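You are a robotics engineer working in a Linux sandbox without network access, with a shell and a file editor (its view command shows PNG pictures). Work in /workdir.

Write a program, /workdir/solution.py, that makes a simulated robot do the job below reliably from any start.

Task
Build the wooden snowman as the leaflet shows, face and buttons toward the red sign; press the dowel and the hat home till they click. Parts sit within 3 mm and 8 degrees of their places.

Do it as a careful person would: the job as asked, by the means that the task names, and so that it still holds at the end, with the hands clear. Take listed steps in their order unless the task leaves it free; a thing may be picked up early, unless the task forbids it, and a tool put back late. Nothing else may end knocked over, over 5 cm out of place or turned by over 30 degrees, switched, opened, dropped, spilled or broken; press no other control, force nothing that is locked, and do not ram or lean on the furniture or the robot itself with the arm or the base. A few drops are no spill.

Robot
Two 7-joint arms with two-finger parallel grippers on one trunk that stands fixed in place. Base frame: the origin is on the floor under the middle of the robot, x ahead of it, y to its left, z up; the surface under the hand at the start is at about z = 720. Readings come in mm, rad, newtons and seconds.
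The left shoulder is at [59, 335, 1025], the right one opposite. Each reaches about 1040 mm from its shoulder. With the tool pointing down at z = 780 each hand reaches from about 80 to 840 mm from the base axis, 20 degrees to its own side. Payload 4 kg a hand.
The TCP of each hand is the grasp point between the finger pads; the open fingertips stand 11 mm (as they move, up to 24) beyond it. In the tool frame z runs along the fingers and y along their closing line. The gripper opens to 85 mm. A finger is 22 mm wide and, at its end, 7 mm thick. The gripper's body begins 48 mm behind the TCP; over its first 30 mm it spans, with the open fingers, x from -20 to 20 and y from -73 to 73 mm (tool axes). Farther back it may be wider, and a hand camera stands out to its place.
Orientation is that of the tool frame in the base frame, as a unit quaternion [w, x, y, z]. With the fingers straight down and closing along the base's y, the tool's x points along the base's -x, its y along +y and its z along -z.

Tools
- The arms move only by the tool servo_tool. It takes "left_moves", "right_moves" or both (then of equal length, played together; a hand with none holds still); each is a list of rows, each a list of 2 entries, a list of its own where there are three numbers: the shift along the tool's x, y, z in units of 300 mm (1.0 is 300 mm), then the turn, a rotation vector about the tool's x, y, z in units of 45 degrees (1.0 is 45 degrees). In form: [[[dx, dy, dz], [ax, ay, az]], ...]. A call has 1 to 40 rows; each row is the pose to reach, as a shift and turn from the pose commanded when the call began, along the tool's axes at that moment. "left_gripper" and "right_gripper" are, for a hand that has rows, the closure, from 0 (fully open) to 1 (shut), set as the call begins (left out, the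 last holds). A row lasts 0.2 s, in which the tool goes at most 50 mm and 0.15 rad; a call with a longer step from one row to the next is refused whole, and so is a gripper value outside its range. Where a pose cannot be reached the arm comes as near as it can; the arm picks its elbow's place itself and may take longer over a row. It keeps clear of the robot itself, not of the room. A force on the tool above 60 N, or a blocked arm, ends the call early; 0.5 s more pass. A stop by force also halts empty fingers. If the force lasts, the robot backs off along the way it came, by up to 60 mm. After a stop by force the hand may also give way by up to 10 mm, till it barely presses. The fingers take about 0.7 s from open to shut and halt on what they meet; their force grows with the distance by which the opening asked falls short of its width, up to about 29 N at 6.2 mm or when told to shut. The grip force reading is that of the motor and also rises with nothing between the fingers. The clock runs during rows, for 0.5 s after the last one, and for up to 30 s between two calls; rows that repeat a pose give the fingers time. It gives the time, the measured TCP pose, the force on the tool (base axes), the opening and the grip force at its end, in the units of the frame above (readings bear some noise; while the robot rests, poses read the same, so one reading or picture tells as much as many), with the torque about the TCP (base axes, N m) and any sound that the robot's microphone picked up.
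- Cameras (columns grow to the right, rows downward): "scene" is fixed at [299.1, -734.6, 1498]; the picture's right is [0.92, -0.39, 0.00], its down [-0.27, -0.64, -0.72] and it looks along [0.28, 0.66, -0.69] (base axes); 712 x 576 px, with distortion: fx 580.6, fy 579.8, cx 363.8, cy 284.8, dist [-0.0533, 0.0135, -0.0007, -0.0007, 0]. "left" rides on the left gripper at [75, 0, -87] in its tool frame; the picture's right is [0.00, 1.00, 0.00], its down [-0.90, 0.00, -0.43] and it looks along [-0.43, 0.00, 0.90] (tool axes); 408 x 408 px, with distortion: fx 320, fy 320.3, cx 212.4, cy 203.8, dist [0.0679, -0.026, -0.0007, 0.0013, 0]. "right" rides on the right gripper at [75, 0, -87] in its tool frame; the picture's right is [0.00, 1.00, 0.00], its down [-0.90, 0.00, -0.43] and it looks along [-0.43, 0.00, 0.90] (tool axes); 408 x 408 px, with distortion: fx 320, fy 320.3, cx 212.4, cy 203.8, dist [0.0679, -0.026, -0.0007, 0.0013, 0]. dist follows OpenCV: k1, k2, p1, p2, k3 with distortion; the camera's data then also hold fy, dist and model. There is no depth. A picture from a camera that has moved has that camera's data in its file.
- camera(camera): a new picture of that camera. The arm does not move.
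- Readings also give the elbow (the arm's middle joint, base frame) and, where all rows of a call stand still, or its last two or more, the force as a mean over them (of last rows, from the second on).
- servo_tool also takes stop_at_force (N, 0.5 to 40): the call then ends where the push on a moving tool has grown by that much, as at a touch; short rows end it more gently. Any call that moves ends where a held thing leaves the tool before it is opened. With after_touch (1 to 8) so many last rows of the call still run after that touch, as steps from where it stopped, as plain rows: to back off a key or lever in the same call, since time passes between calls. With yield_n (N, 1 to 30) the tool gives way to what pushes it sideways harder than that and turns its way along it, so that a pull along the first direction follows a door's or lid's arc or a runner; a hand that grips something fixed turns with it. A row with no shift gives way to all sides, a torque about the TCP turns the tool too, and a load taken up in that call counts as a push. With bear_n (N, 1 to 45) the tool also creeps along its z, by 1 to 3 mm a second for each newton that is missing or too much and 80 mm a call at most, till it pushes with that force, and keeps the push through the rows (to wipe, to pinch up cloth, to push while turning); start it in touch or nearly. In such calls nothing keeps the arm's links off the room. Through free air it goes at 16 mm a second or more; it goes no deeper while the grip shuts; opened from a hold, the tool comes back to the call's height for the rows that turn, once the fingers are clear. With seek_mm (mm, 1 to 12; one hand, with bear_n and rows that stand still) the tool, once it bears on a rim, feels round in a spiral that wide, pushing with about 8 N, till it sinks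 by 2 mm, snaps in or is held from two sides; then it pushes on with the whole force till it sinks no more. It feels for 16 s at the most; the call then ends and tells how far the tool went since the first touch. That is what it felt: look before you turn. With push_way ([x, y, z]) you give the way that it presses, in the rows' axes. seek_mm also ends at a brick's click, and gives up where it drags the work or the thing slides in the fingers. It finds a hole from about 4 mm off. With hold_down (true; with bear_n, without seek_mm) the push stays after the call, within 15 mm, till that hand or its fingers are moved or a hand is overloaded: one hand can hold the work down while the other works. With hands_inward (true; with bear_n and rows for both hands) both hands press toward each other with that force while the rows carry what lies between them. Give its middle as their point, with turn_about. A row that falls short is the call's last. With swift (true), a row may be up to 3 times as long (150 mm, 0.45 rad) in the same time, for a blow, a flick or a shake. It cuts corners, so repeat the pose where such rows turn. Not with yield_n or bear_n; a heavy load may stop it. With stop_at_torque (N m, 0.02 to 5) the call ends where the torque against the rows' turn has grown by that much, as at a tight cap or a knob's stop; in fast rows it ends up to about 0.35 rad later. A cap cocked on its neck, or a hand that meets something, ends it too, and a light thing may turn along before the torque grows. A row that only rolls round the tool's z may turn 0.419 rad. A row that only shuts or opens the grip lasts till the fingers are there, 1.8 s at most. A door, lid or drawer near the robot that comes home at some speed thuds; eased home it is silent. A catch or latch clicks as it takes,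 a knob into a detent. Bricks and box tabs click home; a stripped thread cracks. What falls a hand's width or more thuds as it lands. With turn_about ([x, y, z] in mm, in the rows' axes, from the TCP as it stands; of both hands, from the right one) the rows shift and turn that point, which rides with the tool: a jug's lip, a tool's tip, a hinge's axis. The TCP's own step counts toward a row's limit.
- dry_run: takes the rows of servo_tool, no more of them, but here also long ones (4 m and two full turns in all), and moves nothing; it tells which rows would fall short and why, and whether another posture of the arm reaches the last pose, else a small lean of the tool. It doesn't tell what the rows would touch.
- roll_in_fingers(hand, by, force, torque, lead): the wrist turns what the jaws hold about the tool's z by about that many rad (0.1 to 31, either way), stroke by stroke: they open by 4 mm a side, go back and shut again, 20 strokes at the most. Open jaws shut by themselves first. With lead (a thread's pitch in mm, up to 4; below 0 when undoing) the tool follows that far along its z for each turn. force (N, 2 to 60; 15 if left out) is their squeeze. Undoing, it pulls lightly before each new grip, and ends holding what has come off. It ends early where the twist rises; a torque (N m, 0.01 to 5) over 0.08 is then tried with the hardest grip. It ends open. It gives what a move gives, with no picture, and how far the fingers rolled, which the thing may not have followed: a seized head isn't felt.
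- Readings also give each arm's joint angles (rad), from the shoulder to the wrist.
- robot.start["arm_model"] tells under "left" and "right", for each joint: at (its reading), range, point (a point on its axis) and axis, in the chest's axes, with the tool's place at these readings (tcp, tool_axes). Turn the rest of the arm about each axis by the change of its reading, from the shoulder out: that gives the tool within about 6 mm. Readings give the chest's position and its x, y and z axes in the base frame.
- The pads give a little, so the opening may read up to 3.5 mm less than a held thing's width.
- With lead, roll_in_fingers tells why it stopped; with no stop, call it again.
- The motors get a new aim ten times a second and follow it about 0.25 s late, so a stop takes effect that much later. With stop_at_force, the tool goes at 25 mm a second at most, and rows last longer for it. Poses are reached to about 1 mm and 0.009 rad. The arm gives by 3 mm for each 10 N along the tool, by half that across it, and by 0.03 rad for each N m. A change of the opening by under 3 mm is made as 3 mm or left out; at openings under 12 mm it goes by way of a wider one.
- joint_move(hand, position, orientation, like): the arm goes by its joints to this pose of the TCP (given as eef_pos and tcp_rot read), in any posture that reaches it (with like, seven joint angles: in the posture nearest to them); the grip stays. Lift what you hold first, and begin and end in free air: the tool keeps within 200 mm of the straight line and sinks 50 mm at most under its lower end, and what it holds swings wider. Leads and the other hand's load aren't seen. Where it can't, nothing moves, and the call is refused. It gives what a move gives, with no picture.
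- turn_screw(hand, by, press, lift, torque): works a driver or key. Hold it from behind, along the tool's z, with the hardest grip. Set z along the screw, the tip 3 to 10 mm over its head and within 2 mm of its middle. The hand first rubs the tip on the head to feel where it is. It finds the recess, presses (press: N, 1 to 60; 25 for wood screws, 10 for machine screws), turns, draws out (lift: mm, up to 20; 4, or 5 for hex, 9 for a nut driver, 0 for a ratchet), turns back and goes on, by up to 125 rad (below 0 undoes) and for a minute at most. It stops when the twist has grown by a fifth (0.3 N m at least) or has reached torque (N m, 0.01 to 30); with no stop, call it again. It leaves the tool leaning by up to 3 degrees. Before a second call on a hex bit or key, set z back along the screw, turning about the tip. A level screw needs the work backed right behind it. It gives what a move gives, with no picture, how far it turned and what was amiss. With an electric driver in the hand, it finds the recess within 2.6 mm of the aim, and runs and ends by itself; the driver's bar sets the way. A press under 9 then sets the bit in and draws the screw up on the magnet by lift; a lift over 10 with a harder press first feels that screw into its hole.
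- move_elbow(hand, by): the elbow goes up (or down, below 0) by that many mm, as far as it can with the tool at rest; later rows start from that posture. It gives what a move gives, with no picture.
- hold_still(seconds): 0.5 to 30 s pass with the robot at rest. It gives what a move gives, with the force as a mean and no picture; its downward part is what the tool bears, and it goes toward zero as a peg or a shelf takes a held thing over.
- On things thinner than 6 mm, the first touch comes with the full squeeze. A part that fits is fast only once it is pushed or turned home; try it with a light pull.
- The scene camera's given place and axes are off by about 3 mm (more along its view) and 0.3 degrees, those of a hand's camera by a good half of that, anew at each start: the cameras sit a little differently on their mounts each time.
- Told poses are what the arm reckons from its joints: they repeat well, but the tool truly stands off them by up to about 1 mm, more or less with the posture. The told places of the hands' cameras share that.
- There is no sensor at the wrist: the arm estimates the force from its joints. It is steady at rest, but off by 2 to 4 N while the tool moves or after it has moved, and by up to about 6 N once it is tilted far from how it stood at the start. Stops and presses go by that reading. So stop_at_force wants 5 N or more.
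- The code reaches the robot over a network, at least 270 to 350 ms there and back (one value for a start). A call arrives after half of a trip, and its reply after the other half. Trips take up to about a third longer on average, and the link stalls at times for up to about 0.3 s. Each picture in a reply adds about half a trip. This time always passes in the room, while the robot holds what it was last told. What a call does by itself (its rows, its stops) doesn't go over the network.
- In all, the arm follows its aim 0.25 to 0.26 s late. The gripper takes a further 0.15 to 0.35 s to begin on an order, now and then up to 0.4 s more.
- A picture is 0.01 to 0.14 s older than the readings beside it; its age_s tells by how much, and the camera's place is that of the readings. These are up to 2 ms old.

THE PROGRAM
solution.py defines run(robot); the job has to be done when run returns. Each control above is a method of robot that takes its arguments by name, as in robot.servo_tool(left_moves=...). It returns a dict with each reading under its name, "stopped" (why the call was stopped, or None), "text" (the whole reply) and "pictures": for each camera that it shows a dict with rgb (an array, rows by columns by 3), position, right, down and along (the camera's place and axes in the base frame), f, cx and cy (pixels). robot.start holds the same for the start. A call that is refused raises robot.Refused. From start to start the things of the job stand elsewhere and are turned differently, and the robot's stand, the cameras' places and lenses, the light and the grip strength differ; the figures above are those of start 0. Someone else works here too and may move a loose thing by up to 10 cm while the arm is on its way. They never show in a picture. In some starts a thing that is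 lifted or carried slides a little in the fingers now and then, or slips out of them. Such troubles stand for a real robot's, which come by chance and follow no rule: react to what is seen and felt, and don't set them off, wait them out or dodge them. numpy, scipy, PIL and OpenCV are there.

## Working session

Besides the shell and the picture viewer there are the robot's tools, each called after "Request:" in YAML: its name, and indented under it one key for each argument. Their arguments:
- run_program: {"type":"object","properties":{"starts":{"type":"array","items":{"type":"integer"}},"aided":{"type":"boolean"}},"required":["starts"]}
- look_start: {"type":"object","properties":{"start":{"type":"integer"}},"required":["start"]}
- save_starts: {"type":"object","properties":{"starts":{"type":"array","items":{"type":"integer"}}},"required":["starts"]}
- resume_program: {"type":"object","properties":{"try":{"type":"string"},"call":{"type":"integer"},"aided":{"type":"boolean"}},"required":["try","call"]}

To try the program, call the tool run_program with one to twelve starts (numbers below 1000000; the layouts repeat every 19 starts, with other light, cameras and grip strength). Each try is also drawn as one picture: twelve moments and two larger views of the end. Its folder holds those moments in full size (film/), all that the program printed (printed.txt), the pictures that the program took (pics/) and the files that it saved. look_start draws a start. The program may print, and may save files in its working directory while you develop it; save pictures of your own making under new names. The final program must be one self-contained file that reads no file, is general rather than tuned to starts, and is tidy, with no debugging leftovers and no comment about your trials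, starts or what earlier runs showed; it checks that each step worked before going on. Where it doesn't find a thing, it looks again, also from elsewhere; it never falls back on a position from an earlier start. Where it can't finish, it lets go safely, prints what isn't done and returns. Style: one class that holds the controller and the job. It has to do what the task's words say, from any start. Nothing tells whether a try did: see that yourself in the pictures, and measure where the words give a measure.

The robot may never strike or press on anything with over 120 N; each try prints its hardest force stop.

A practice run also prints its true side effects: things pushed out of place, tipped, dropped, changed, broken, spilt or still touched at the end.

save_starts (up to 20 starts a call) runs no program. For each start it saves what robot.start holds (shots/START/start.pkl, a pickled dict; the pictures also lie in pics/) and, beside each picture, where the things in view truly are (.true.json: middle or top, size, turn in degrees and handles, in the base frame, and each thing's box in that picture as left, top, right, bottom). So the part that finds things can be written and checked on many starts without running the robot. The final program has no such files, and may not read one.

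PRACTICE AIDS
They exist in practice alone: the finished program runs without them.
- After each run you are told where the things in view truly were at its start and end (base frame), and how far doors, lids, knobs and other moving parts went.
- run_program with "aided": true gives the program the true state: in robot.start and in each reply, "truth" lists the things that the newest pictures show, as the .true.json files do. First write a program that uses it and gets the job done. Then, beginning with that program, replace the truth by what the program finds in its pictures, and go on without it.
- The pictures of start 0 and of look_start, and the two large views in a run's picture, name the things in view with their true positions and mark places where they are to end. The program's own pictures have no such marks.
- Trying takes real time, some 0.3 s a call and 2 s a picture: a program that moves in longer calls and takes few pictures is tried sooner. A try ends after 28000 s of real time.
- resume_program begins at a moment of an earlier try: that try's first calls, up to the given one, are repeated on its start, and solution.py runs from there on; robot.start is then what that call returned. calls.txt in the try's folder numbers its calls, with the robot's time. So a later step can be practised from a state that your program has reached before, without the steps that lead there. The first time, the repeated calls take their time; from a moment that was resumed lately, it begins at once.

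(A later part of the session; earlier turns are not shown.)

```bash
cd /workdir && cat src/e_motion.py
```

```text
# ---------------------------------------------------------------- the robot and its job

HIGH, SWING_HEIGHT = 970.0, 1060.0
TRIES = 12
JOINT_STIFFNESS = 1.0e6


class SnowmanBuilder:
    """Controls both arms and builds the snowman step by step, checking each step by eye or by feel."""

    def __init__(self, robot):
        self.robot = robot
        self.readings = dict(robot.start)
        chest = pose(robot.start['chest position'], np.array(robot.start['chest axes']).T)
        self.arms = {hand: arm_of(robot.start['arm_model'][hand], chest) for hand in HANDS}
        self.aim = {hand: self.tool(hand) for hand in HANDS}
        self.slack = dict(self.aim)
        self.mount = {hand: MOUNT for hand in HANDS}
        self.gains = {hand: balance(robot.start['pictures'][hand]['rgb'], None) for hand in HANDS}
        self.held = {hand: None for hand in HANDS}
        self.where = {}
        self.rests = {}
        self.board = None
        self.leaflet = None
        self.calibrated = set()
        self.built = set()
        self.clicks = 0
        self.snapped = set()
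        self.tried = []
        self.prodded = set()
        self.handled = []

    # ------------------------------------------------------------ readings

    def tool(self, hand):
        rotation = Rotation.from_quat(np.roll(self.readings[hand + '_tcp_rot'], -1))
        return pose(self.readings[hand + '_eef_pos'], rotation.as_matrix())

    def joints(self, hand):
        return np.array(self.readings[hand + '_joint angles'])

    def opening(self, hand):
        return min(self.readings[hand + '_gripper_width'], FULL_OPENING)

    def force(self, hand):
        return np.array(self.readings[hand + '_ft_force'])

    def note(self, reply):
        """Takes in a reply, and raises if a hand has lost what it held."""
        self.readings.update(reply)
        self.clicks += any(text.startswith('heard') and ('snap' in text or 'click' in text)
                           for text in reply['text'].splitlines())
        for hand, load in self.held.items():
            if load and self.opening(hand) < 0.5 * load.width:
                self.held[hand], self.aim[hand] = None, self.tool(hand)
                raise RuntimeError(f'the {load.name} slipped out of the fingers')

    def picture(self, hand):
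        picture = self.robot.camera(camera=hand)['pictures'][hand]
        self.gains[hand] = balance(picture['rgb'], self.gains[hand])
        return make_view(picture, hand, self.tool(hand), self.mount[hand], self.opening(hand), self.gains[hand])

    # ------------------------------------------------------------ room to move

    def gaps(self, points, ignore=()):
        """How far each point is from the nearest known thing on the table."""
        gap = np.full(points.shape[:-1], 1e3)
        things = {**{name: (PARTS[name], frame) for name, frame in self.where.items()}, **self.rests}
        for name, (part, frame) in things.items():
            if name not in ignore:
                gap = np.minimum(gap, distance_from(part, frame, points) + 2 * part.soft)
        if self.leaflet is not None:
            ahead, aside, up = np.moveaxis((points - place(self.leaflet)) @ self.leaflet[:3, :3], -1, 0)
            gap = np.minimum(gap, np.hypot(np.maximum(-ahead, 0), np.maximum(np.maximum(abs(aside) - 230, up - 330), 0)))
        return gap

    def hand_balls(self, hand, opening=None):
        balls = gripper_balls(self.opening(hand) if opening is None else opening)
        if self.held[hand] is None:
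            return balls
        return np.vstack([balls, balls_of(PARTS[self.held[hand].name], self.held[hand].grip)])

    def clearance(self, hand, joints, opening=None, ignore=()):
        """The least gap in each posture between an arm and the things, the table or the other arm."""
        points, radii = arm_balls(self.arms[hand], joints, self.hand_balls(hand, opening))
        gap = self.gaps(points, ignore) - radii
        gap = np.minimum(gap, points[..., 2] - radii - np.where(radii < 4, TABLE - 3, BOARD))
        if 'other arm' not in ignore:
            other = OTHER[hand]
            others, sizes = arm_balls(self.arms[other], self.joints(other), self.hand_balls(other))
            gap = np.minimum(gap, (norm(points[..., None, :] - others) - sizes).min(-1) - radii - 15)
        return gap.min(-1)

    # ------------------------------------------------------------ moving

    def servo(self, hand, path, opening=None, **options):
        """Sends the tool through these poses; tells whether it was let go all the way."""
        while path:
            base = inverse(self.aim[hand])
            steps = list(itertools.takewhile(lambda step: norm(turn_of(step)) < 165, (base @ p for p in path[:40])))
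            options[hand + '_moves'] = [[(place(s) / 300).tolist(), (turn_of(s) / 45).tolist()] for s in steps]
            if opening is not None:
                options[hand + '_gripper'] = float(np.clip(1 - opening / FULL_OPENING, 0, 1))
            reply = self.robot.servo_tool(**options)
            self.note(reply)
            if reply['stopped'] or 'short' in reply['text']:
                self.aim[hand] = self.tool(hand)
                if not (self.held[hand] and 'left the tool' in str(reply['stopped'])):
                    return False
                offsets = inverse(self.aim[hand]) @ np.array(path[:len(steps)])
                path = path[(norm(place(offsets)) + 5 * norm(turn_of(offsets))).argmin():]
            else:
                self.aim[hand], path = path[len(steps) - 1], path[len(steps):]
        return True

    def move(self, hand, goal, step=20, opening=None, rest=1, **options):
        return self.servo(hand, line(self.aim[hand], goal, step) + [goal] * rest, opening, **options)

    def pace(self, hand):
        """The length of a row through free air."""
        return 30 if self.held[hand] else 45

    def set_opening(self, hand, opening):
        for _ in range(3):
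            if self.servo(hand, [self.aim[hand]] * 2, opening):
                break

    def ready_fingers(self, hand, opening):
        """Opens or shuts empty fingers, after drawing them back from what they would touch."""
        widths = np.linspace(self.opening(hand), opening, 5)
        if min(self.clearance(hand, self.joints(hand), width) for width in widths) < 5:
            self.move(hand, self.aim[hand] @ pose(-Z * 50))
        self.set_opening(hand, opening)

    def give(self, hand, way):
        """How the tool shifts and turns for each newton that pushes it along a direction."""
        jac = jacobian(*forward(self.arms[hand], self.joints(hand)), 1)
        change, fingers = jac @ jac[:3].T @ way / JOINT_STIFFNESS, self.tool(hand)[:3, 2]
        return np.r_[change[:3] + 0.15 * (way + fingers * (fingers @ way)), np.degrees(change[3:])]

    def push(self, hand, goal, way, limit, point=np.zeros(3), step=2.5, stay=False):
        """Moves along a direction to a pose in short steps, till a click or a force limit in N, and stays or eases off.

        A point of the tool is steered along its line against the arm's give. Tells how far short it ends."""
        def miss():
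            return place(goal @ pose(point)) - place(self.tool(hand) @ pose(point))
        clicks, give, left = self.clicks, self.give(hand, way), miss() @ way
        soft = give[:3] @ way
        free_trim = place(self.aim[hand] @ pose(point)) - place(self.tool(hand) @ pose(point))
        load_trim, lag, blocked, going = np.zeros(3), 0.0, 0.0, True

        def aim(short, lag):
            at = moved(goal, free_trim + load_trim * lag - way * short)
            return nudged(at, give * lag / soft, np.eye(3))
        for _ in range(60):
            if left < 0.4 or lag > limit * soft or self.clicks > clicks or not going:
                break
            stride = min(step, left + 0.3)
            depth, short = left - stride - lag, left - stride * (1 - blocked)
            going = self.move(hand, aim(short, short - depth), step=step + 2)
            before, left = left, miss() @ way
            lag, blocked = left - depth, np.clip(1.3 - 1.6 * (before - left) / stride, 0, 1)
            if lag < 3:
                free_trim = free_trim + 0.4 * (miss() - way * left)
            else:
                load_trim = load_trim + 0.4 * (miss() - way * left) / lag
        self.slack[hand] = aim(left, 0) if lag > 1.5 and going else self.aim[hand]
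        if lag > 1.5 and going and not stay:
            self.move(hand, self.slack[hand], step=8)
        return left

    def way_up(self, hand, start, posture, height, is_free):
        """A free way from a pose up to a height, and its postures; None if the arm has none."""
        arm = self.arms[hand]
        inward = unit((arm.points[1] - place(start)) * [1, 1, 0])
        shapes = (height, 0), (height - 50, 120), (0, 120), (0, 220)
        for retreat, (knee, back) in itertools.product((0, 60, 140), shapes):
            clear = start @ pose(-Z * retreat)
            corners = [start, clear, raised(clear, knee), moved(raised(clear, height), inward * back)]
            path = [start] + [at for one, other in zip(corners, corners[1:]) if (one != other).any()
                              for at in line(one, other, self.pace(hand))]
            joints = followed(arm, posture, path)
            if joints is not None and is_free(joints):
                return path, joints
        return None

    def routes(self, hand, goal, posture, is_free):
        """Ways to a pose, the lowest first; each is a list of legs (by joints or not, poses, postures)."""
        arm, start = self.arms[hand], self.aim[hand]
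        for height in (0, max(place(start)[2], place(goal)[2]) + 40, HIGH, SWING_HEIGHT):
            ends = [self.way_up(hand, *end, height, is_free) for end in ((start, self.joints(hand)), (goal, posture))]
            if None in ends:
                continue
            (rise, risen), (sink, sunk) = ends[0], (part[::-1] for part in ends[1])
            for laps in (0, 1, -1):
                path = line(rise[-1], sink[0], self.pace(hand), laps) + sink[1:]
                crossed = followed(arm, risen[-1], path) if len(path) < 70 else None
                if crossed is not None:
                    yield [(False, rise[1:] + path, np.vstack([risen, crossed]))]
            if height == SWING_HEIGHT:
                yield [(False, rise, risen), (True, sink[:1], sunk[:1]), (False, sink, sunk)]

    def go(self, hand, goal, opening=None, may_park=True, may_swing=True):
        """Brings the tool to a pose by a way that touches nothing; tells whether it got there."""
        if opening is not None and abs(opening - self.opening(hand)) > 5:
            self.ready_fingers(hand, opening)
        self.relax(hand)
        arm = self.arms[hand]
        (easy,), (room,) = postures(arm, [goal])
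        at_ends = min(self.clearance(hand, easy, opening, ('other arm',)),
                      self.clearance(hand, self.joints(hand), opening))
        needed = min(12, 0.7 * at_ends, at_ends - 1.5)

        def is_free(joints):
            return self.clearance(hand, np.vstack([joints, (joints[1:] + joints[:-1]) / 2]), opening).min() >= needed
        best = None
        for legs in self.routes(hand, goal, easy, is_free):
            if not all(is_free(leg[2]) for leg in legs) or len(legs) > 1 and not may_swing:
                continue
            joints = np.vstack([leg[2] for leg in legs])
            rooms = joint_room(arm, joints)
            strain = max(0, abs(joints[-1] - easy)[:4].max() - 0.3) + 3 * max(0, min(room, 0.3) - rooms[-1]) \
                + 5 * max(0, min(rooms[0], room, 0.2) - 0.03 - rooms.min())
            cost = len(joints) + 100 * strain + 30 * len(legs)
            if best is None or cost < best[0]:
                best = cost, legs
            if strain == 0 and len(joints) < 45:
                break
        if best is None:
            return may_park and self.park(OTHER[hand]) and self.go(hand, goal, opening, False)
        for by_joints, path, joints in best[1]:
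            if by_joints and not self.swing_over(hand, path[0], joints[-1]):
                return self.go(hand, goal, opening, may_park, False)
            if not by_joints and not self.servo(hand, path + [path[-1]], opening):
                return False
        return True

    def relax(self, hand):
        """Turns joints that stand at their limits away from them, where there is room for that."""
        arm, joints = self.arms[hand], self.joints(hand)
        if joint_room(arm, joints) < 0.06:
            low, high = arm.limits[:, 0] + [0.25, 0.25, 0.25, 0.55, 0.25, 0.25, 0.25], arm.limits[:, 1] - 0.25
            way = np.linspace(joints, np.clip(joints, low, high), 8)
            gaps, frames = self.clearance(hand, way), forward(arm, way)[0]
            if gaps.min() > min(5, gaps[0] - 1):
                self.servo(hand, list(self.aim[hand] @ inverse(frames[0]) @ frames))

    def swing_over(self, hand, goal, posture):
        """Moves an arm by its joints into another posture; tells whether it could."""
        orientation = np.roll(Rotation.from_matrix(goal[:3, :3]).as_quat(), 1)
        try:
            reply = self.robot.joint_move(hand=hand, position=place(goal).tolist(), orientation=orientation.tolist(),
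                                          like=posture.tolist())
        except self.robot.Refused:
            return False
        self.note(reply)
        self.aim[hand] = self.tool(hand) if reply['stopped'] else goal
        return not reply['stopped']

    def park(self, hand):
        """Takes an empty hand out of the other one's way; tells whether it moved."""
        spot = np.array([430, SIDE[hand] * 430, HIGH + 30])
        if self.held[hand] or norm(place(self.aim[hand]) - spot) < 60:
            return False
        return self.go_to_best(hand, [(tool(spot, azimuth), 0) for azimuth in range(0, 360, 30)], may_park=False)

    def go_to_best(self, hand, choices, opening=None, margin=12, may_park=True):
        """Goes to the best of several (pose, cost) that is in reach and clear; tells whether there was one."""
        if not choices:
            return False
        joints, room = postures(self.arms[hand], [goal for goal, _ in choices])
        costs = [cost for _, cost in choices] + 8 * abs(joints - self.joints(hand)).sum(-1) + cramp(room)
        idle = ('other arm',) if may_park and not self.held[OTHER[hand]] else ()
        usable = (room > 0.12) & (self.clearance(hand, joints, opening, idle) > margin)
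        order = [i for i in np.argsort(costs) if usable[i]]
        return any(self.go(hand, choices[i][0], opening, may_park) for i in order[:8])

    def nearest_to(self, point, choices, opening, margin=12, hands=HANDS):
        """Brings the nearest empty hand that can to the best of several (pose, cost), and tells which it is."""
        for hand in sorted(hands, key=lambda side: norm(self.arms[side].points[1] - point)):
            if not self.held[hand] and self.go_to_best(hand, choices, opening, margin):
                return hand
        raise LookupError('no hand can get there')
```

```bash
cd /workdir && cat src/f_look.py
```

```text
    # ------------------------------------------------------------ finding the things

    def look(self, target, eyes, distance=160, hands=HANDS, ignore=()):
        """A picture of a point from the best of some (direction, cost) that has a free line of sight."""
        choices = []
        for way, cost in eyes:
            gap = self.gaps(target + np.outer(np.linspace(30, distance, 14), way), ignore).min()
            eye = along(target + way * distance, -way)
            choices += [(eye @ turn(Z * roll) @ turn(X * -8) @ inverse(MOUNT), cost + 15 * max(0, 12 - gap))
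                        for roll in range(0, 360, 30) if gap > 0]
        return self.picture(self.nearest_to(target, choices, FULL_OPENING, hands=hands))

    def unhidden(self, view, frame, ignore):
        """A view without the things that stand between its camera and a pose, and without the brim behind the crown."""
        eye = place(view.camera)
        solids = [solid for name, other in self.where.items() if name not in (*ignore, 'stand', 'dowel')
                  and norm(place(other) - eye) < norm(place(frame) - eye) for solid in solids_of(PARTS[name], other)]
        if 'crown' in ignore and 'brim' in self.built:
            solids += solids_of(PARTS['brim'], self.where['brim'])
        if 'dowel' in self.built and 'dowel' not in ignore:
            above = (inverse(self.where['dowel']) @ frame)[2, 3] + 10
            solids += solids_of(cut(PARTS['dowel'], min(above, 70), 80), self.where['dowel'])
        return covered(view, solids, 3)

    def overview(self, round_number):
        """Pictures of the whole table from above, from other places in each round."""
        x, tilt = ((590, 25.5), (500, 25.5), (640, 45))[round_number % 3]
        views = []
        for hand, y in (('left', 330), ('right', -110), ('right', -370), ('left', 90)):
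            goal = viewpoint(np.array([x, y, BOARD]), 450, tool((0, 0, 0), 0, tilt, 180)[:3, :3], 0)
            if self.go(hand, goal, None if self.held[hand] else FULL_OPENING):
                views.append(self.picture(hand))
        return views

    def survey(self, wanted):
        """Finds the loose things anew, and looks from elsewhere as long as one of the wanted ones is missing."""
        for round_number in range(3):
            views = self.overview(round_number)
            if self.leaflet is None:
                self.leaflet, self.board = leaflet_in(views), board_in(views)
            solids = [solid for name in self.built for solid in solids_of(PARTS[name], self.where[name])]
            if self.leaflet is not None:
                solids.append(box(self.leaflet @ pose(Z * 100), 1, 215, 100))
            self.identify([covered(view, solids, 2) for view in views])
            if all(name in self.where for name in wanted):
                return
        raise RuntimeError('cannot see the ' + ' or the '.join(name for name in wanted if name not in self.where))

    def identify(self, views):
        """Gives each loose part the likeliest place that the views show and that no likelier part takes."""
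        loose = [name for name in STEPS if name not in self.built]
        if 'stand' not in self.where:
            loose.append('stand')
        for name in loose:
            self.where.pop(name, None)
        for rank, least in ((0, 0.55), (1, 0.5), (0, 0.35), (1, 0.35)):
            found = [(score + 0.15 * (name in TWIGS and self.within_board(place(frame)) > 0), name, frame)
                     for name in loose if name not in self.where for model, frames in restings(name)[rank:rank + 1]
                     for score, frame in sightings(model, frames, views)]
            for score, name, frame in sorted(found, key=lambda entry: -entry[0]):
                taken = any(norm((place(frame) - place(self.where[other]))[:2]) < 18 for other in loose if other in self.where)
                if score > least and name not in self.where and not taken:
                    self.where[name] = frame
        if all(name in loose and name in self.where for name in TWIGS):
            self.where.update(zip(TWIGS, sorted((self.where[name] for name in TWIGS), key=lambda frame: -frame[1, 3])))
        for name in RESTS:
            if name in self.where and name + ' rest' not in self.rests:
                self.note_rest(name)

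    def within_board(self, point):
        """How far inside the board's edge a point lies."""
        return 100 if self.board is None else cv2.pointPolygonTest(self.board, (point[0], point[1]), True)

    def note_rest(self, name):
        (radius, half, height), frame = RESTS[name], self.where[name]
        self.rests[name + ' rest'] = shape('blue', radius, half, []), moved(frame, Z * (BOARD + height - frame[2, 3]))

    def stand_in(self, view):
        """The stand's pose in a view, turned as its sign tells; None if it isn't about where it was."""
        stand = self.where['stand']
        view = self.unhidden(view, stand, ('sign',))
        yaws = range(-20, 21, 10) if 'sign' in self.where else range(0, 360, 10)
        sign, share = recognised(PARTS['sign'], [stand @ turn(Z * yaw) @ SIGN_AT for yaw in yaws], [view],
                                 [2, 2, 0.5, 0, 0, 5], 12)
        stand = along(place(stand), Z, (place(sign) - place(stand)) @ sign[:3, 0] * sign[:3, 0])
        stand, rim_share = recognised(PARTS['stand'], [stand], [covered(view, solids_of(PARTS['sign'], sign), 6)],
                                      [3, 3, 4, 0, 0, 0])
        return stand if share > 0.5 and rim_share > 0.7 else None

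    def set_stand(self, stand):
        """Notes the stand's pose, and with it that of everything on it."""
        stand = pose((*place(stand)[:2], BOARD + PARTS['stand'].half), stand[:3, :3])
        change = stand @ inverse(self.where['stand'])
        for name, frame in self.where.items():
            if name in self.built or name in STEPS and self.is_mounted(name, frame):
                self.where[name] = change @ frame
        self.where['stand'], self.where['sign'] = stand, stand @ SIGN_AT

    def find_stand(self):
        """Measures where the stand is now and where its sign faces."""
        for attempt in range(3):
            eyes = [(heading(180 + aside + 100 * attempt, rise), abs(aside) / 3 + abs(rise - 55))
                    for aside in range(-60, 61, 30) for rise in (40, 55, 70)]
            stand = self.stand_in(self.look(place(self.where['stand']), eyes, 230, ignore=('stand', 'sign', *STEPS)))
            if stand is not None:
                return self.set_stand(stand)
            found = sightings(PARTS['stand'], restings('stand')[0][1], self.overview(attempt))
            if found:
                self.set_stand(pose(place(found[0][1]), self.where['stand'][:3, :3]))
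                del self.where['sign']
        raise RuntimeError('cannot see the stand with its sign')

    def calibrate(self, hand):
        """Measures how a camera sits on its hand, from pictures of the stand with the hand rolled four ways."""
        top = place(self.where['stand']) + Z * PARTS['stand'].half
        azimuth = bearing(top - self.arms[hand].points[1])
        views, stands = [], []
        for roll, distance in ((180, 240), (180, 150), (-70 * SIDE[hand], 150), (0, 150)):
            choices = [(viewpoint(top, distance + more, tool(top, azimuth, 25, roll + aside)[:3, :3], 0), more + abs(aside))
                       for more in (0, 40) for aside in (0, -30, 30)]
            if self.go_to_best(hand, choices):
                view = self.picture(hand)
                stand = self.stand_in(view)
                if stand is not None:
                    views.append(covered(view, solids_of(PARTS['sign'], stand @ SIGN_AT), 6))
                    stands.append(stand)
                    self.set_stand(stand)
        if len(views) < 3 or np.ptp(place(np.array(stands)), axis=0)[:2].max() > 12:
            raise RuntimeError(f'the {hand} camera did not get a steady sight of the stand')
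        self.mount[hand], middle = fitted_mount(views, stands)
        self.set_stand(pose(middle, self.where['stand'][:3, :3]))
        self.calibrated.add(hand)

    def model(self, name, frame):
        """The model of as much of a part as shows at this pose."""
        part = PARTS[name]
        if name == 'dowel' and frame[2, 2] > 0.9:
            return STANDING_DOWEL
        if name in PLUGGED and self.is_mounted(name, frame):
            return cut(part, SOCKET_DEPTH - part.half, 99)
        return cut(part, 2 - part.half, part.half - 2) if part.colour == 'white' and name in self.built else part

    def under_head(self, name):
        return name == 'scarf' and 'head' in self.built

    def on_rest(self, name, frame):
        height = PARTS[name].raised
        return bool(height) and abs(frame[2, 3] - BOARD - height) < 3 and frame[2, 3] - underside(PARTS[name], frame) < 11

    def inspect(self, name):
        """Measures a part's pose from two or more sides; tells whether it was there."""
        part, frame = PARTS[name], self.where[name]
        mounted = self.is_mounted(name, frame)
        guesses = [pose(place(frame), way[:3, :3]) for _, ways in restings(name) for way in ways
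                   if name != 'dowel' or abs(way[2, 2] - frame[2, 2]) < 0.5]
        if mounted:
            guesses = [frame @ turn(Z * yaw) for yaw in range(0, 360, 5 if name == 'scarf' else 360)]
        rise = 45 if part.colour == 'white' or name in ('dowel', 'crown') else 60
        if mounted:
            rise = 50 if name == 'scarf' else 25
        front = bearing(frame[:3, 0]) + TAILS * (name == 'scarf') if mounted and name in FACING else None
        views, sides, ignore = [], [], [name, name + ' rest'] + ['head'] * self.under_head(name)
        while True:
            eyes = [(heading(azimuth, up), abs(up - rise) + (0 if front is None else abs(wrapped(azimuth - front)) / 2))
                    for azimuth in range(0, 360, 30) for up in (rise - 15, rise, rise + 15)
                    if all(45 < abs(wrapped(azimuth - side)) < (135 if len(sides) == 1 else 181) for side in sides)]
            view = self.look(place(frame), eyes, 140 + part.half, ignore=ignore)
            views.append(self.unhidden(view, frame, (name,)))
            sides.append(bearing(place(view.camera) - place(frame)))
            tilt = 0 if part.colour == 'white' else 6
            frame, share = recognised(self.model(name, frame), guesses, views, [3, 3, 4, tilt, tilt, 8],
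                                      70 if name in TWIGS and not mounted else 30)
            lead = math.inf
            if name in TWIGS and share > 0.3:
                frame = forked(frame, views, [0] if mounted else [0, 180])
                frame, share = fit(self.model(name, frame), frame, views, [2, 2, 2, 3, 3, 3], reaches=(6, 4, 2.5, 1.5))
                share *= mounted or agreement(part, frame, views) > 0.5
            elif part.colour == 'white' and share > 0.3:
                ways = ALL_WAYS[:1 if name in self.built else 2 if mounted else None]
                frame, lead = likeliest_turn(part, pose(place(frame), self.where[name][:3, :3]), views, ways)
                frame, share = fit(self.model(name, frame), frame, views, [1, 1, 1, 2, 2, 4], reaches=(4, 2.5, 1.5))
                front = None if part.round else bearing(frame[:3, 0])
            self.trace(name, frame, share, lead, views)
            if share < (0.3 if len(views) == 1 else part.sure):
                return False
            if len(views) > 1 and lead > 1.0 or len(views) > 3:
                break
        self.where[name] = self.settled(name, banded(frame, views) if name == 'crown' and not mounted else frame)
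        self.where.update({plug: self.seat(plug) for plug in PLUGGED if plug in self.built and HOSTS[plug] == name})
        if self.on_rest(name, self.where[name]):
            self.note_rest(name)
        return True

    def settled(self, name, frame):
        """A measured pose, made level and set on its support where it nearly is."""
        part, frame = PARTS[name], righted(name, frame)
        if self.is_mounted(name, frame) and name not in ('large ball', 'buttoned ball', 'scarf', 'head', 'brim'):
            return frame
        way = frame[:3, 2]
        if name == 'dowel' and way[2] > 0.9:
            return moved(frame, way * (BOARD - underside(part, frame)))
        level = Z * np.sign(way[2]) if abs(way[2]) > 0.7 else unit(way * [1, 1, 0])
        if norm(swing(way, level)) < 5:
            frame = turned(frame, swing(way, level))
        if name in PLUGGED and abs(bearing(frame[2])) < 15:
            frame = along(place(frame), frame[:3, 2], Z)
        gaps = [height - underside(part, frame) for height in (TABLE, BOARD)]
        gaps += [BOARD + part.raised - frame[2, 3]] if part.raised else []
        gaps += [self.seat(name)[2, 3] - frame[2, 3]] if name in STACKED else []
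        gap = min(gaps, key=abs)
        return moved(frame, Z * gap) if abs(gap) < 2.5 else frame

    def locate(self, name):
        """Measures where a part is: where it was, or else on the snowman, or else anywhere on the table."""
        if name in self.where and self.inspect(name):
            return
        self.find_stand()
        self.where[name] = self.seat(name)
        if self.inspect(name):
            return
        if name not in self.built:
            self.survey([name])
            if self.inspect(name):
                return
        raise RuntimeError(f'cannot make out how the {name} lies')
```

```bash
cd /workdir && cat src/g_job.py src/z_run.py
```

```text
    # ------------------------------------------------------------ planning

    def seat(self, name):
        """The pose in which the leaflet shows a part."""
        if name in PLUGGED:
            host, way, distance = PLUGGED[name]
            return self.where[host] @ along(way * distance, way, Z)
        return self.where['stand'] @ pose(Z * STACKED[name])

    def is_mounted(self, name, frame):
        """Whether a part at this pose is in the stand, on the dowel or in its socket, home or not."""
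        if name in PLUGGED and PLUGGED[name][0] not in self.built or name != 'dowel' and 'dowel' not in self.built:
            return False
        offset = inverse(self.seat(name)) @ frame
        return norm(place(offset)[:2]) < 10 and abs(offset[2, 2]) > 0.9 and place(offset)[2] > -6 \
            and self.depth(name, frame) > 0

    def depth(self, name, frame):
        """How far a part's leading end is past the mouth."""
        return (place(frame) - self.mouth(name)) @ self.way_in(name) + PARTS[name].half

    def mouth(self, name):
        """Where a part's leading end meets what it goes onto or into."""
        host = HOSTS[name]
        way, reach = (PLUGGED[name][1], PARTS[host].radius) if name in PLUGGED else (Z, PARTS[host].half)
        return place(self.where[host] @ pose(way * reach))

    def way_in(self, name):
        return -self.seat(name)[:3, 2]

    def way_out(self, name, frame):
        """The straight shift that takes a part from a pose into free air."""
        if not self.is_mounted(name, frame):
            return frame[:3, 2] * 45 if name == 'dowel' and frame[2, 2] > 0.9 else Z * 25
        return self.mouth(name) - self.way_in(name) * (PARTS[name].half + 10) - place(frame)

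    def grasps(self, name, frame):
        """The tool poses, in a part's frame, that take it as deep as the fingertips may go where it lies; their costs."""
        part, mounted = PARTS[name], self.is_mounted(name, frame)
        on_rest = self.on_rest(name, frame)
        up, height = Z, frame[2, 3] - (BOARD if on_rest or mounted and name in PLUGGED else underside(part, frame))
        if name == 'scarf':
            up, height = frame[:3, 2], math.inf if self.under_head(name) else part.half
        corners = box(pose(), 11, part.radius + 12, 0)
        tools, costs = [], []
        for hold, spare, cost in holds(name, on_rest, self.under_head(name)):
            hold = turn(Z * bearing(frame[2]) * (name in PLUGGED)) @ hold
            at = frame @ hold
            if at[2, 2] < (0.1 if mounted else -0.35) and abs(at[2, 1]) < 0.5:
                room = height + ((carried(at, corners) - place(frame)) @ up).min() - min(2, 0.06 * height)
                short = max(0, -room / max(-at[:3, 2] @ up, 0.1))
                if short < spare:
                    tools.append(hold @ pose(-Z * (short + fingertip(self.jaws(name)[0]))))
                    costs.append(cost + 60 / (spare + 2 - short) + 100 * abs(at[2, 1]))
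        return np.array(tools).reshape(-1, 4, 4), np.array(costs)

    def rate(self, hand, name, frame, tools):
        """The cost of each way to hold a part at a pose and on the way out of it; infinite where it can't be done."""
        costs, at = np.full(len(tools), np.inf), frame @ tools
        fair = (at[:, 2, 2] < 0.2) & (abs(at[:, 2, 1]) < 0.95)
        if fair.any():
            at = at[fair]
            out = Z if name in self.built else self.way_out(name, frame)
            goals = np.concatenate([at, moved(at, out), at @ pose(-Z * 50)])
            joints, room = postures(self.arms[hand], goals)
            gap = np.minimum(*(self.clearance(hand, joints, opening, (name, name + ' rest', 'other arm'))
                               for opening in self.jaws(name)))
            each = np.where((room > 0.15) & (gap > 0.3), cramp(room) + 2 * np.maximum(10 - gap, 0), np.inf)
            costs[fair] = each.reshape(3, -1).max(0)
        return costs

    def jaws(self, name):
        """The opening at which a part is held, and the one with which the fingers come and go."""
        part = PARTS[name]
        if self.under_head(name):
            return TAILS_WIDTH, TAILS_WIDTH + 8
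        return part.width, 2 * part.radius + min(16, 2.5 * part.radius)

    def seats(self, name, hand):
        """The poses on the snowman to which a hand could bring a part next, with their costs."""
        part, seat, frame = PARTS[name], self.seat(name), self.where[name]
        if name in PLUGGED:
            return [(seat @ turn(Z * roll * SIDE[hand] * (name == 'nose')), 60 - roll) for roll in (60, 52)]
        if part.round:
            return [(seat @ turn(Z * yaw), 0) for yaw in range(0, 360, 30)]
        off = abs(turn_of(inverse(seat) @ frame)[2]) if self.is_mounted(name, frame) and frame[2, 2] > 0 else 360
        yaws = [*range(-180, -30, 30), -30, -20, -10, 10, 20, *range(30, 180, 30)]
        return [(seat, 0)] + [(seat @ turn(Z * yaw), 100 + abs(yaw)) for yaw in yaws if abs(yaw) < off - 10]

    def stopovers(self, name):
        """The poses on the board from which a part may be easier to bring to its seat, with their costs."""
        frame = self.where[name]
        ways = [] if name == 'dowel' and frame[2, 2] > 0.9 else [pose(axes=frame[:3, :3])]
        roll = turn(Z * bearing(frame[2]))
        if name in PLUGGED:
            ways = [along((0, 0, 0), X, Z) @ inverse(roll)]
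        elif name != 'dowel':
            tipped = [turn(heading(bearing(frame[:3, 2]) + a) * 90) @ ways[0] for a in range(0, 360, 45)]
            ways += [pose()] + [way for way in tipped if way[2, 2] > frame[2, 2] + 0.7]
        for way in sorted(ways, key=lambda way: -way[2, 2]):
            for target in self.on_board(name, way):
                upright = 200 * way[2, 2] + 60 * way[2, 0]
                yield target, self.best_move(name, target @ roll, self.seats).cost if name in PLUGGED else -upright

    def on_board(self, name, attitude):
        """Poses of a part, tilted like this, at the two places in reach of both hands that lie most freely."""
        spots = np.array([(x, y, BOARD) for x in range(460, 620, 20) for y in range(-240, 241, 20)], float)
        room = np.minimum(self.gaps(spots + Z * 15), [2 * self.within_board(spot) for spot in spots])
        way = pose(axes=attitude[:3, :3])
        return [pose(spots[side][room[side].argmax()] - Z * underside(PARTS[name], way)) @ turn(Z * yaw) @ way
                for side in (spots[:, 1] > 0, spots[:, 1] < 0) for yaw in range(0, 360, 60)]

    def best_move(self, name, frame, targets):
        """The best hand and grip that bring a part from a pose to one of its targets, and that target."""
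        best = Record(cost=np.inf)
        tools, costs = self.grasps(name, frame)
        for earlier in self.tried if len(tools) else ():
            offsets = inverse(earlier) @ frame @ tools
            costs = costs + 25 * (norm(place(offsets)) + norm(turn_of(offsets)) < 25)
        for hand in HANDS:
            pick = costs + self.rate(hand, name, frame, tools)
            for target, cost in targets(name, hand):
                usable = np.flatnonzero(pick + cost < best.cost)
                totals = cost + pick[usable] + self.rate(hand, name, target, tools[usable])
                if totals.min(initial=np.inf) < best.cost:
                    best = Record(cost=totals.min(), hand=hand, grip=inverse(tools[usable[totals.argmin()]]), target=target)
        return best

    def plan(self, name):
        """How to bring a part to its seat, or else to a stopover."""
        best = self.best_move(name, self.where[name], self.seats)
        if best.cost == np.inf and name not in self.built:
            stopovers = list(self.stopovers(name))
            best = self.best_move(name, self.where[name], lambda *_: stopovers)
        if best.cost == np.inf:
            raise RuntimeError(f'no hand can get at the {name}')
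        return best

    # ------------------------------------------------------------ handling

    def take(self, name, hand, grip):
        """Takes hold of a part, after a last look that it is still there."""
        part, frame = PARTS[name], self.where[name]
        self.tried.append(frame @ inverse(grip))
        if not self.go(hand, self.tried[-1] @ pose(-Z * 50), self.jaws(name)[1]):
            raise RuntimeError(f'there is no free way to the {name}')
        view = self.unhidden(self.picture(hand), frame, (name,))
        seen, share = recognised(self.model(name, frame), [frame], [view], [2, 2, 0.2, 0, 0, 0 if part.round else 1], 20)
        self.trace(name, seen, share, 0, [view])
        sight = unit(place(frame) - place(view.camera))
        across = np.cross(sight, np.cross(place(seen) - place(frame), sight))
        if share < 0.45 or norm(across) > 5:
            raise RuntimeError(f'the {name} is no longer where it was')
        seen = moved(frame, across * [0.5, 0.5, 0])
        at = seen @ inverse(grip)
        self.move(hand, at @ pose(-Z * 9), step=12)
        if self.push(hand, at, at[:3, 2], 3, step=5) > 4:
            self.draw_back(hand, name)
            raise RuntimeError(f'the fingers met something on their way to the {name}')
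        self.grip(name, hand, seen)

    def grip(self, name, hand, frame):
        """Shuts the fingers on a part that lies between them."""
        width = self.jaws(name)[0]
        self.set_opening(hand, width - 1 if PARTS[name].soft else 0)
        if not -5 < self.opening(hand) - width < 2:
            self.draw_back(hand, name)
            raise RuntimeError(f'the fingers missed the {name}')
        grip = inverse(self.tool(hand)) @ frame
        self.held[hand] = Record(name=name, grip=moved(grip, -Y * grip[1, 3]), width=self.opening(hand),
                                 taken_at=self.tool(hand))
        del self.where[name]

    def let_go(self, hand):
        """Opens the fingers and draws them back."""
        load, self.held[hand] = self.held[hand], None
        self.where[load.name] = self.tool(hand) @ load.grip
        self.draw_back(hand, load.name)

    def draw_back(self, hand, name):
        self.set_opening(hand, self.jaws(name)[1])
        self.move(hand, self.aim[hand] @ pose(-Z * 45), step=12)

    def see_load(self, hand, view):
        """Measures how the held part sits in the fingers, in a view from either hand; tells what share of it fits."""
        load, at = self.held[hand], self.tool(hand)
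        frame = at @ load.grip
        part = PARTS[load.name]
        if part.soft:
            part = squashed(part, load.grip[1, :3], self.opening(hand))
        elif load.name in PLUGGED and self.is_mounted(load.name, frame):
            part = cut(part, self.depth(load.name, frame) + 2 - part.half, 99)
        axes = along(place(frame), Z - at[:3, 1] * at[2, 1], np.cross(at[:3, 1], Z))[:3, :3]
        spread = [2, 0, 2, 0, 3, 0] if view.hand != hand else [0, 0.6, 0, 0, 0, 2] if load.name in PLUGGED \
            else [0.6, 0.6, 2, 1, 2, 3]
        seen, share = fit(part, frame, [view], spread, axes)
        if share < 0.7 and (load.name in STACKED or view.hand != hand):
            starts = [turned(frame, axes[:, 1] * angle, place(at) + axes[:, 2] * 10) for angle in range(-30, 31, 10)]
            fits = [fit(part, match(part, start, view, 30, level=False)[1], [view], [4, 1, 4, 2, 6, 2], axes)
                    for start in starts]
            slid = max(fits, key=lambda entry: entry[1])
            if slid[1] > max(0.55, share + 0.12) and (view.hand == hand or self.confirms(hand, part, slid[0])):
                seen, share = slid
        self.trace(load.name, seen, share, 0, [view], part)
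        if share > 0.45:
            load.grip = inverse(at) @ seen
        return share

    def confirms(self, hand, part, frame):
        """Whether a hand's own camera shows the part that it holds at this pose."""
        return fit(part, frame, [self.picture(hand)], [0.7, 0.7, 0.7, 1.5, 1.5, 1.5], reaches=(4, 2.5, 1.5))[1] > 0.65

    def hover(self, hand, target, elsewhere):
        """Brings the held part near its target, to where the hand's camera sees past it to the mouth."""
        load = self.held[hand]
        part, mouth = PARTS[load.name], self.mouth(load.name)
        at = moved(target, self.way_out(load.name, target)) @ inverse(load.grip)
        shifts = np.array(list(itertools.product(range(-60, 61, 12), range(-60, 61, 12), (0, 20, 40))))
        shifts = np.concatenate([shifts - at[:3, 2] * back for back in (0, 60, 120)])
        sights = (mouth - place(at) - shifts) @ at[:3, :3] - CAMERA_AT
        between = CAMERA_AT + sights[:, None] * np.linspace(0.3, 1, 24)[:, None]
        balls = gripper_balls(self.opening(hand))
        if load.name == 'scarf':
            balls = np.vstack([balls, [[*tail.mean(0), 10] for tail in solids_of(part, load.grip)[1:]]])
        gap = np.minimum(distance_from(part, load.grip, between),
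                         (norm(between[..., None, :] - balls[:, :3]) - balls[:, 3]).min(-1) - 2)
        if load.name in PLUGGED:
            gap = np.minimum(gap, 6 + self.gaps(carried(at, between) + shifts[:, None], (HOSTS[load.name],)))
        off_centre = np.degrees(np.arccos(unit(sights) @ CAMERA_WAY))
        usable = (gap.min(-1) > 9) & (off_centre < 26)
        if elsewhere:
            usable &= norm(place(at) + shifts - place(self.aim[hand])) > 30
        end_on = (unit(sights) @ at[2, :3] < -0.91) & (HOSTS[load.name] == 'dowel')
        costs = np.where(usable, norm(shifts) + off_centre + 60 * end_on, np.inf)
        choices = [(moved(at, shifts[i]), costs[i]) for i in np.argsort(costs)[:120] if usable[i]]
        if not self.go_to_best(hand, choices, margin=5):
            raise RuntimeError(f'there is no free way to the snowman with the {load.name}')

    def see_host(self, host, view, least):
        """Measures the stand and a part on it in a view; tells whether at least this share of that part fitted."""
        for name in dict.fromkeys(('stand', host)):
            frame = self.where[name]
            model = DOWEL_TOP if name == 'dowel' else self.model(name, frame)
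            top = frame @ pose(Z * model.half)
            spread = [2, 2, 0.3, 1, 1, 3] if model.colour == 'white' else [2, 2, 0.3, 0, 0, 0]
            seen, share = recognised(model, [frame], [self.unhidden(view, top, (name,))], spread, 12)
            self.trace(name, seen, share, 0, [view], model)
            if share < least and name == host:
                return False
            if name == 'dowel':
                foot = place(self.seat(name) @ pose(-Z * model.half))
                way = unit(place(seen @ pose(Z * model.half)) - foot)
                self.where[name] = along(foot + way * model.half, way)
            elif name == host and name != 'stand':
                self.where[name] = seen
            elif share > 0.6:
                self.set_stand(seen)
        return True

    def sight(self, hand, attitude=pose()):
        """Measures the held part and what it goes onto or into; if need be from elsewhere, or after a search."""
< truncated lines 263-300 >
...move(hand, moved(home, -way * min(7, (place(home) - place(entry)) @ way - 16)), step=6)
                    self.push(hand, home, way, 3, step=4)
                self.trace_push(name, -self.depth(name, self.tool(hand) @ load.grip))
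                if self.depth(name, self.tool(hand) @ load.grip) > 7:
                    return
            self.move(hand, entry, step=6)
        raise RuntimeError(f'the {name} does not go in')

    def watch(self, hand):
        """Measures the held part and its host with the other hand's camera, from the side."""
        load = self.held[hand]
        host, way = HOSTS[load.name], self.way_in(load.name)
        best_rise = 25 if load.name == 'nose' else 5
        eyes = [(heading(bearing(way) + side * aside, rise), 1.5 * abs(aside - 95) + abs(rise - best_rise))
                for side in (1, -1) for aside in range(65, 126, 10) for rise in (5, 15, 25, 35, 45)]
        view = self.look(self.mouth(load.name), eyes, 140, [OTHER[hand]], (host,))
        view = covered(view, [carried(self.tool(hand), solid) for solid in finger_solids(self.opening(hand))], 4)
        if self.see_load(hand, self.unhidden(view, self.tool(hand) @ load.grip, ())) <= 0.45:
            raise RuntimeError(f'cannot see how the {load.name} sits in the fingers')
        frame, sides = self.where[host], self.model(host, self.where[host])
        view = self.unhidden(covered(view, solids_of(PARTS[load.name], self.tool(hand) @ load.grip), 4), frame, (host,))
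        axes = along(place(frame), Z, way)[:3, :3]
        seen, share = max((fit(sides, moved(frame, axes[:, 0] * shift), [view], [3, 0, 2, 0, 1, 0], axes)
                           for shift in (0, -4, 4)), key=lambda entry: entry[1])
        self.trace(host, seen, share, 0, [view], sides)
        if share < 0.5:
            raise RuntimeError(f'the {host} is not where it was')
        level = Z * (frame[2, 3] - seen[2, 3])
        self.where[host] = moved(seen, level)
        load.grip = inverse(self.tool(hand)) @ moved(self.tool(hand) @ load.grip, level)

    def plug(self, hand):
        """Plugs the held part into its socket and lets it go, while the other hand holds the snowman down."""
        load, other = self.held[hand], OTHER[hand]
        name = load.name
        full = self.depth(name, self.seat(name))

        def at(depth, up=0, aside=0):
            return self.seat(name) @ pose((up, aside, full - depth)) @ inverse(load.grip)

        def reached():
            return self.depth(name, self.tool(hand) @ load.grip)

        def advance(goal, limit):
            self.push(hand, goal, self.way_in(name), limit, place(load.grip @ pose(-Z * PARTS[name].half)))
            self.trace_push(name, -reached())
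        if not self.is_mounted(name, self.tool(hand) @ load.grip):
            self.sight(hand)
            if not self.go(hand, at(-12)):
                raise RuntimeError(f'there is no free way to the snowman with the {name}')
        with contextlib.suppress(LookupError):
            self.watch(hand)
        self.prodded.add(name)
        with contextlib.ExitStack() as helping:
            with contextlib.suppress(LookupError):
                helping.enter_context(self.pressing('crown', 10, [other], [at(reached()), at(full)]))
            for offset in ((0, 0), (0, 1.3), (0, -1.3), (1.1, 0), (-1.1, 0)):
                if reached() < 7.5 or not self.is_mounted(name, self.tool(hand) @ load.grip):
                    self.move(hand, at(-6, *offset), step=6)
                    advance(at(6.5, *offset), 4)
                if reached() >= 5:
                    advance(at(full + 1, *offset), 4)
                if reached() >= 7.5:
                    return self.let_go(hand)
            self.move(hand, at(-12), step=6)
        raise RuntimeError(f'the {name} does not go in')

    def pinch(self):
        """Presses the nose home by pinching it and the head, which leaves the loose stand where it is."""
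        way = self.way_in('nose')
        back = place(self.where['head']) + way * PARTS['head'].radius
        span, now = ((back - place(frame)) @ way + PARTS['nose'].half for frame in (self.seat('nose'), self.where['nose']))
        middle = back - way * now / 2
        choices = [(tool(middle, bearing(way) + side * 90, tilt, roll) @ pose(-Z * 68), abs(tilt - 85) + 20 * (roll == 0))
                   for side in (1, -1) for tilt in ((45, 50) if self.built & set(TWIGS) else (80, 85, 90)) for roll in (180, 0)]
        hand = self.nearest_to(middle, choices, FULL_OPENING, 5)
        self.park(OTHER[hand])
        start = self.aim[hand]
        self.move(hand, start @ pose(Z * 60), step=10)
        self.set_opening(hand, span - 5)
        self.trace_push('nose', self.opening(hand))
        if span - 3 < self.opening(hand) < span + 0.8:
            self.snapped.add('nose')
        self.set_opening(hand, FULL_OPENING)
        self.move(hand, start, step=12)
        self.where['nose'] = self.seat('nose')

    def press_twigs(self):
        """Presses both twigs home at once, each hand bearing the other one's push."""
        twigs, end = dict(zip(HANDS, TWIGS)), pose(Z * PARTS['left twig'].half)
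        for hand, name in twigs.items():
            at = tool(place(self.where[name] @ end), bearing(self.way_in(name)), 90 - ARM_ELEVATION, 180)
            self.nearest_to(place(at), [(at @ pose(-Z * (fingertip(0) + 15)), 0)], 0, 5, [hand])

        def advance(shifts):
            rows = [[[0, 0, shift / 300], [0, 0, 0]] for shift in shifts]
            self.note(self.robot.servo_tool(left_moves=rows, right_moves=rows))
            self.aim = {hand: self.tool(hand) for hand in HANDS}
        advance([5, 10, *range(12, 27), 26, 26])
        short = sum((place(self.seat(name) @ end) - place(self.tool(hand) @ pose(Z * fingertip(0)))) @ self.way_in(name)
                    for hand, name in twigs.items())
        self.trace_push('twigs', short)
        if -4.5 < short < 0.8:
            self.snapped.update(TWIGS)
        advance([*range(-1, -15, -2), -20, -35, -50, -50])

    def spin(self, hand, target):
        """Turns the held part on the dowel, as far toward the target as the arm can."""
        lift = Z * (0 if 'crown' in self.built else 1.5)
        start = moved(self.aim[hand], lift)
        frame = self.tool(hand) @ self.held[hand].grip
        angle = wrapped(bearing(target[:3, 0]) - bearing(frame[:3, 0]))
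        path = [turned(start, Z * a, place(frame)) for a in np.linspace(0, angle, 2 + int(abs(angle) / 4))]
        while len(path) > 1 and followed(self.arms[hand], self.joints(hand), path) is None:
            path.pop()
        self.servo(hand, path + [moved(path[-1], -lift)] * 2)

    def set_down(self, hand, targets):
        """Stands the held part on the board, at the handiest of some poses."""
        load = self.held[hand]
        if not self.go_to_best(hand, [(moved(at @ inverse(load.grip), Z * 25), 0) for at in targets], margin=0):
            raise LookupError('there is no free way to a free place on the board')
        target = moved(self.aim[hand] @ load.grip, -Z * 25)
        self.see_load(hand, self.picture(hand))
        self.push(hand, target @ inverse(load.grip), -Z, 3, step=6)

    def carry(self, name):
        """Takes a part and brings it to its seat, or else to a place from which that is easier."""
        for other in [other for other in STEPS if other not in (name, *self.built) and other in self.where]:
            if distance_from(PARTS[other], self.where[other], place(self.where[name])) < PARTS[name].girth + 25:
                self.inspect(other)
        plan = self.plan(name)
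        hand, frame = plan.hand, self.where[name]
        self.trace_plan(name, plan)
        self.park(OTHER[hand])
        self.take(name, hand, plan.grip)
        if not self.is_mounted(name, plan.target):
            self.move(hand, moved(self.aim[hand], self.way_out(name, frame)), step=10)
            self.set_down(hand, [plan.target])
        elif name in PLUGGED:
            if not self.is_mounted(name, frame):
                self.move(hand, moved(self.aim[hand], self.way_out(name, frame)), step=10)
            self.held[hand].grip = self.held[hand].grip @ inverse(plan.target) @ self.seat(name)
            return self.plug(hand)
        elif self.is_mounted(name, frame) and frame[2, 2] * plan.target[2, 2] > 0.9:
            self.spin(hand, plan.target)
        else:
            self.move(hand, moved(self.aim[hand], self.way_out(name, frame)), step=10)
            clicks = self.clicks
            self.insert(hand, plan.target)
            if self.clicks > clicks:
                self.snapped.add(name)
        self.let_go(hand)

    @contextlib.contextmanager
    def pressing(self, name, limit, hands=HANDS, others=()):
        """Presses on top of a part with the tips of the shut fingers, clear of these poses of the other hand.

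        A part that is pressed for its own sake is also brought onto the stand's axis."""
        top = pose(Z * PARTS[name].half)
        end, home = place(self.where[name] @ top), place(self.seat(name) @ top)
        own, wide = gripper_balls(0), gripper_balls(25)
        choices = []
        for azimuth, tilt in itertools.product(range(0, 360, 15), (0, 10, 20, 30, 45, 60)):
            at = tool(end, azimuth, tilt, 180) @ pose((11 if tilt else 0, 0, -fingertip(0)))
            gap = min([50] + [(norm(carried(at, own[:, :3])[:, None] - carried(other, wide[:, :3]))
                               - own[:, 3:] - wide[:, 3]).min() for other in others])
            if gap > 12:
                choices.append((moved(at, Z * 12), tilt + 4 * max(0, 28 - gap)))
        hand = self.nearest_to(end, choices, 0, 3, hands)
        at, clicks = moved(self.aim[hand], -Z * 12), self.clicks
        tip = place(inverse(at) @ pose(end))
        self.push(hand, moved(at, -Z * 1.5), -Z, 1.5, tip, step=4)
        shift = np.zeros(3) if others else home - end
        self.push(hand, moved(at, shift - Z * 3), -Z, limit, tip, stay=True)
        self.trace_push(name, place(self.tool(hand))[2] - place(at)[2] + 3)
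        if self.clicks > clicks:
            self.snapped.add(name)
        self.where[name] = moved(self.where[name], shift)
        try:
            yield
        finally:
            self.move(hand, self.slack[hand], step=8)
            self.move(hand, moved(self.aim[hand], Z * 25), step=8)

    def press(self, name):
        """Presses a part home."""
        with self.pressing(name, 48 if name in PRESSED and name not in self.snapped else 10):
            pass

    # ------------------------------------------------------------ the job

    def amend(self, name):
        """Does the next thing that a part needs as it was last seen; tells whether it needed anything."""
        frame = self.where[name]
        offset = inverse(self.seat(name)) @ frame
        proud, aside, twist = place(offset)[2], norm(place(offset)[:2]), abs(turn_of(offset)[2])
        loose = not self.is_mounted(name, frame) or offset[2, 2] < 0 or name in TWIGS and (proud > 6 or twist > 20)
        if loose and name in self.prodded:
            self.prodded.remove(name)
            self.do_step(HOSTS[name])
        elif loose:
            self.snapped.discard(name)
            self.carry(name)
        elif name == 'nose' and (name not in self.snapped or proud > (3.5 if self.handled[-1] == name else 1.6)):
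            self.pinch()
        elif name == TWIGS[-1] and not self.snapped.issuperset(TWIGS):
            self.press_twigs()
        elif name in PRESSED and name not in self.snapped or name == 'crown' and aside > 2:
            self.press(name)
        elif name in STACKED and name not in (*PRESSED, *self.built) and proud > 2:
            self.press(name)
        elif name in FACING and twist > LEEWAY[name] + 2 * self.under_head(name):
            self.carry(name)
        else:
            return False
        self.handled.append(name)
        return True

    def free_hands(self):
        """Puts down whatever the hands hold."""
        for hand, load in self.held.items():
            if load and not self.is_mounted(load.name, self.tool(hand) @ load.grip):
                try:
                    self.set_down(hand, self.on_board(load.name, load.taken_at @ load.grip))
                except LookupError:
                    drop = underside(PARTS[load.name], self.tool(hand) @ load.grip) - TABLE
                    self.push(hand, moved(self.aim[hand], -Z * drop), -Z, 3, step=6)
            if load:
                self.let_go(hand)

    @contextlib.contextmanager
    def attempt(self, what):
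        """Reports whatever goes wrong inside instead of passing it on."""
        try:
            yield
        except Exception as trouble:
            print(f'{what}: {trouble}')

    def do_step(self, name):
        """Works on one step of the leaflet until its part is seen to be right; tells whether it is."""
        self.tried.clear()
        for again in range(TRIES):
            with self.attempt(name):
                self.free_hands()
                if again:
                    self.find_stand()
                self.locate(name)
                if not self.amend(name):
                    self.built.add(name)
                    return True
        return False

    def prepare(self):
        """Finds the things and gets to know the cameras; tells whether it could."""
        for _ in range(4):
            with self.attempt('first look'):
                self.where.clear()
                self.survey(['stand'])
                for hand in HANDS:
                    if hand not in self.calibrated:
                        self.calibrate(hand)
                return True
        return False

    def review(self, names):
        """Looks built parts over and rights them, till a round needs no handling; tells which stay wrong."""
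        for _ in range(3):
            handled, wrong = len(self.handled), []
            for name in names:
                self.built -= {name} & set(PLUGGED)
                if not self.do_step(name):
                    wrong.append(name)
            if len(self.handled) == handled:
                break
        return wrong

    def follow_leaflet(self):
        """Takes the steps in their order, and tells which are not done."""
        for number, name in enumerate(STEPS):
            if name == 'head':
                self.review(FACING[:-1])
            if not self.do_step(name):
                return STEPS[number:]
        return self.review((*FACING, 'crown', *PLUGGED))

    def build(self):
        undone = self.follow_leaflet() if self.prepare() else STEPS
        with self.attempt('letting go'):
            self.free_hands()
        for hand in HANDS:
            with self.attempt(f'{hand} hand'):
                self.park(hand)
        print('Not done: ' + ', '.join(undone) if undone else 'The snowman is built.')


def run(robot):
    SnowmanBuilder(robot).build()
```

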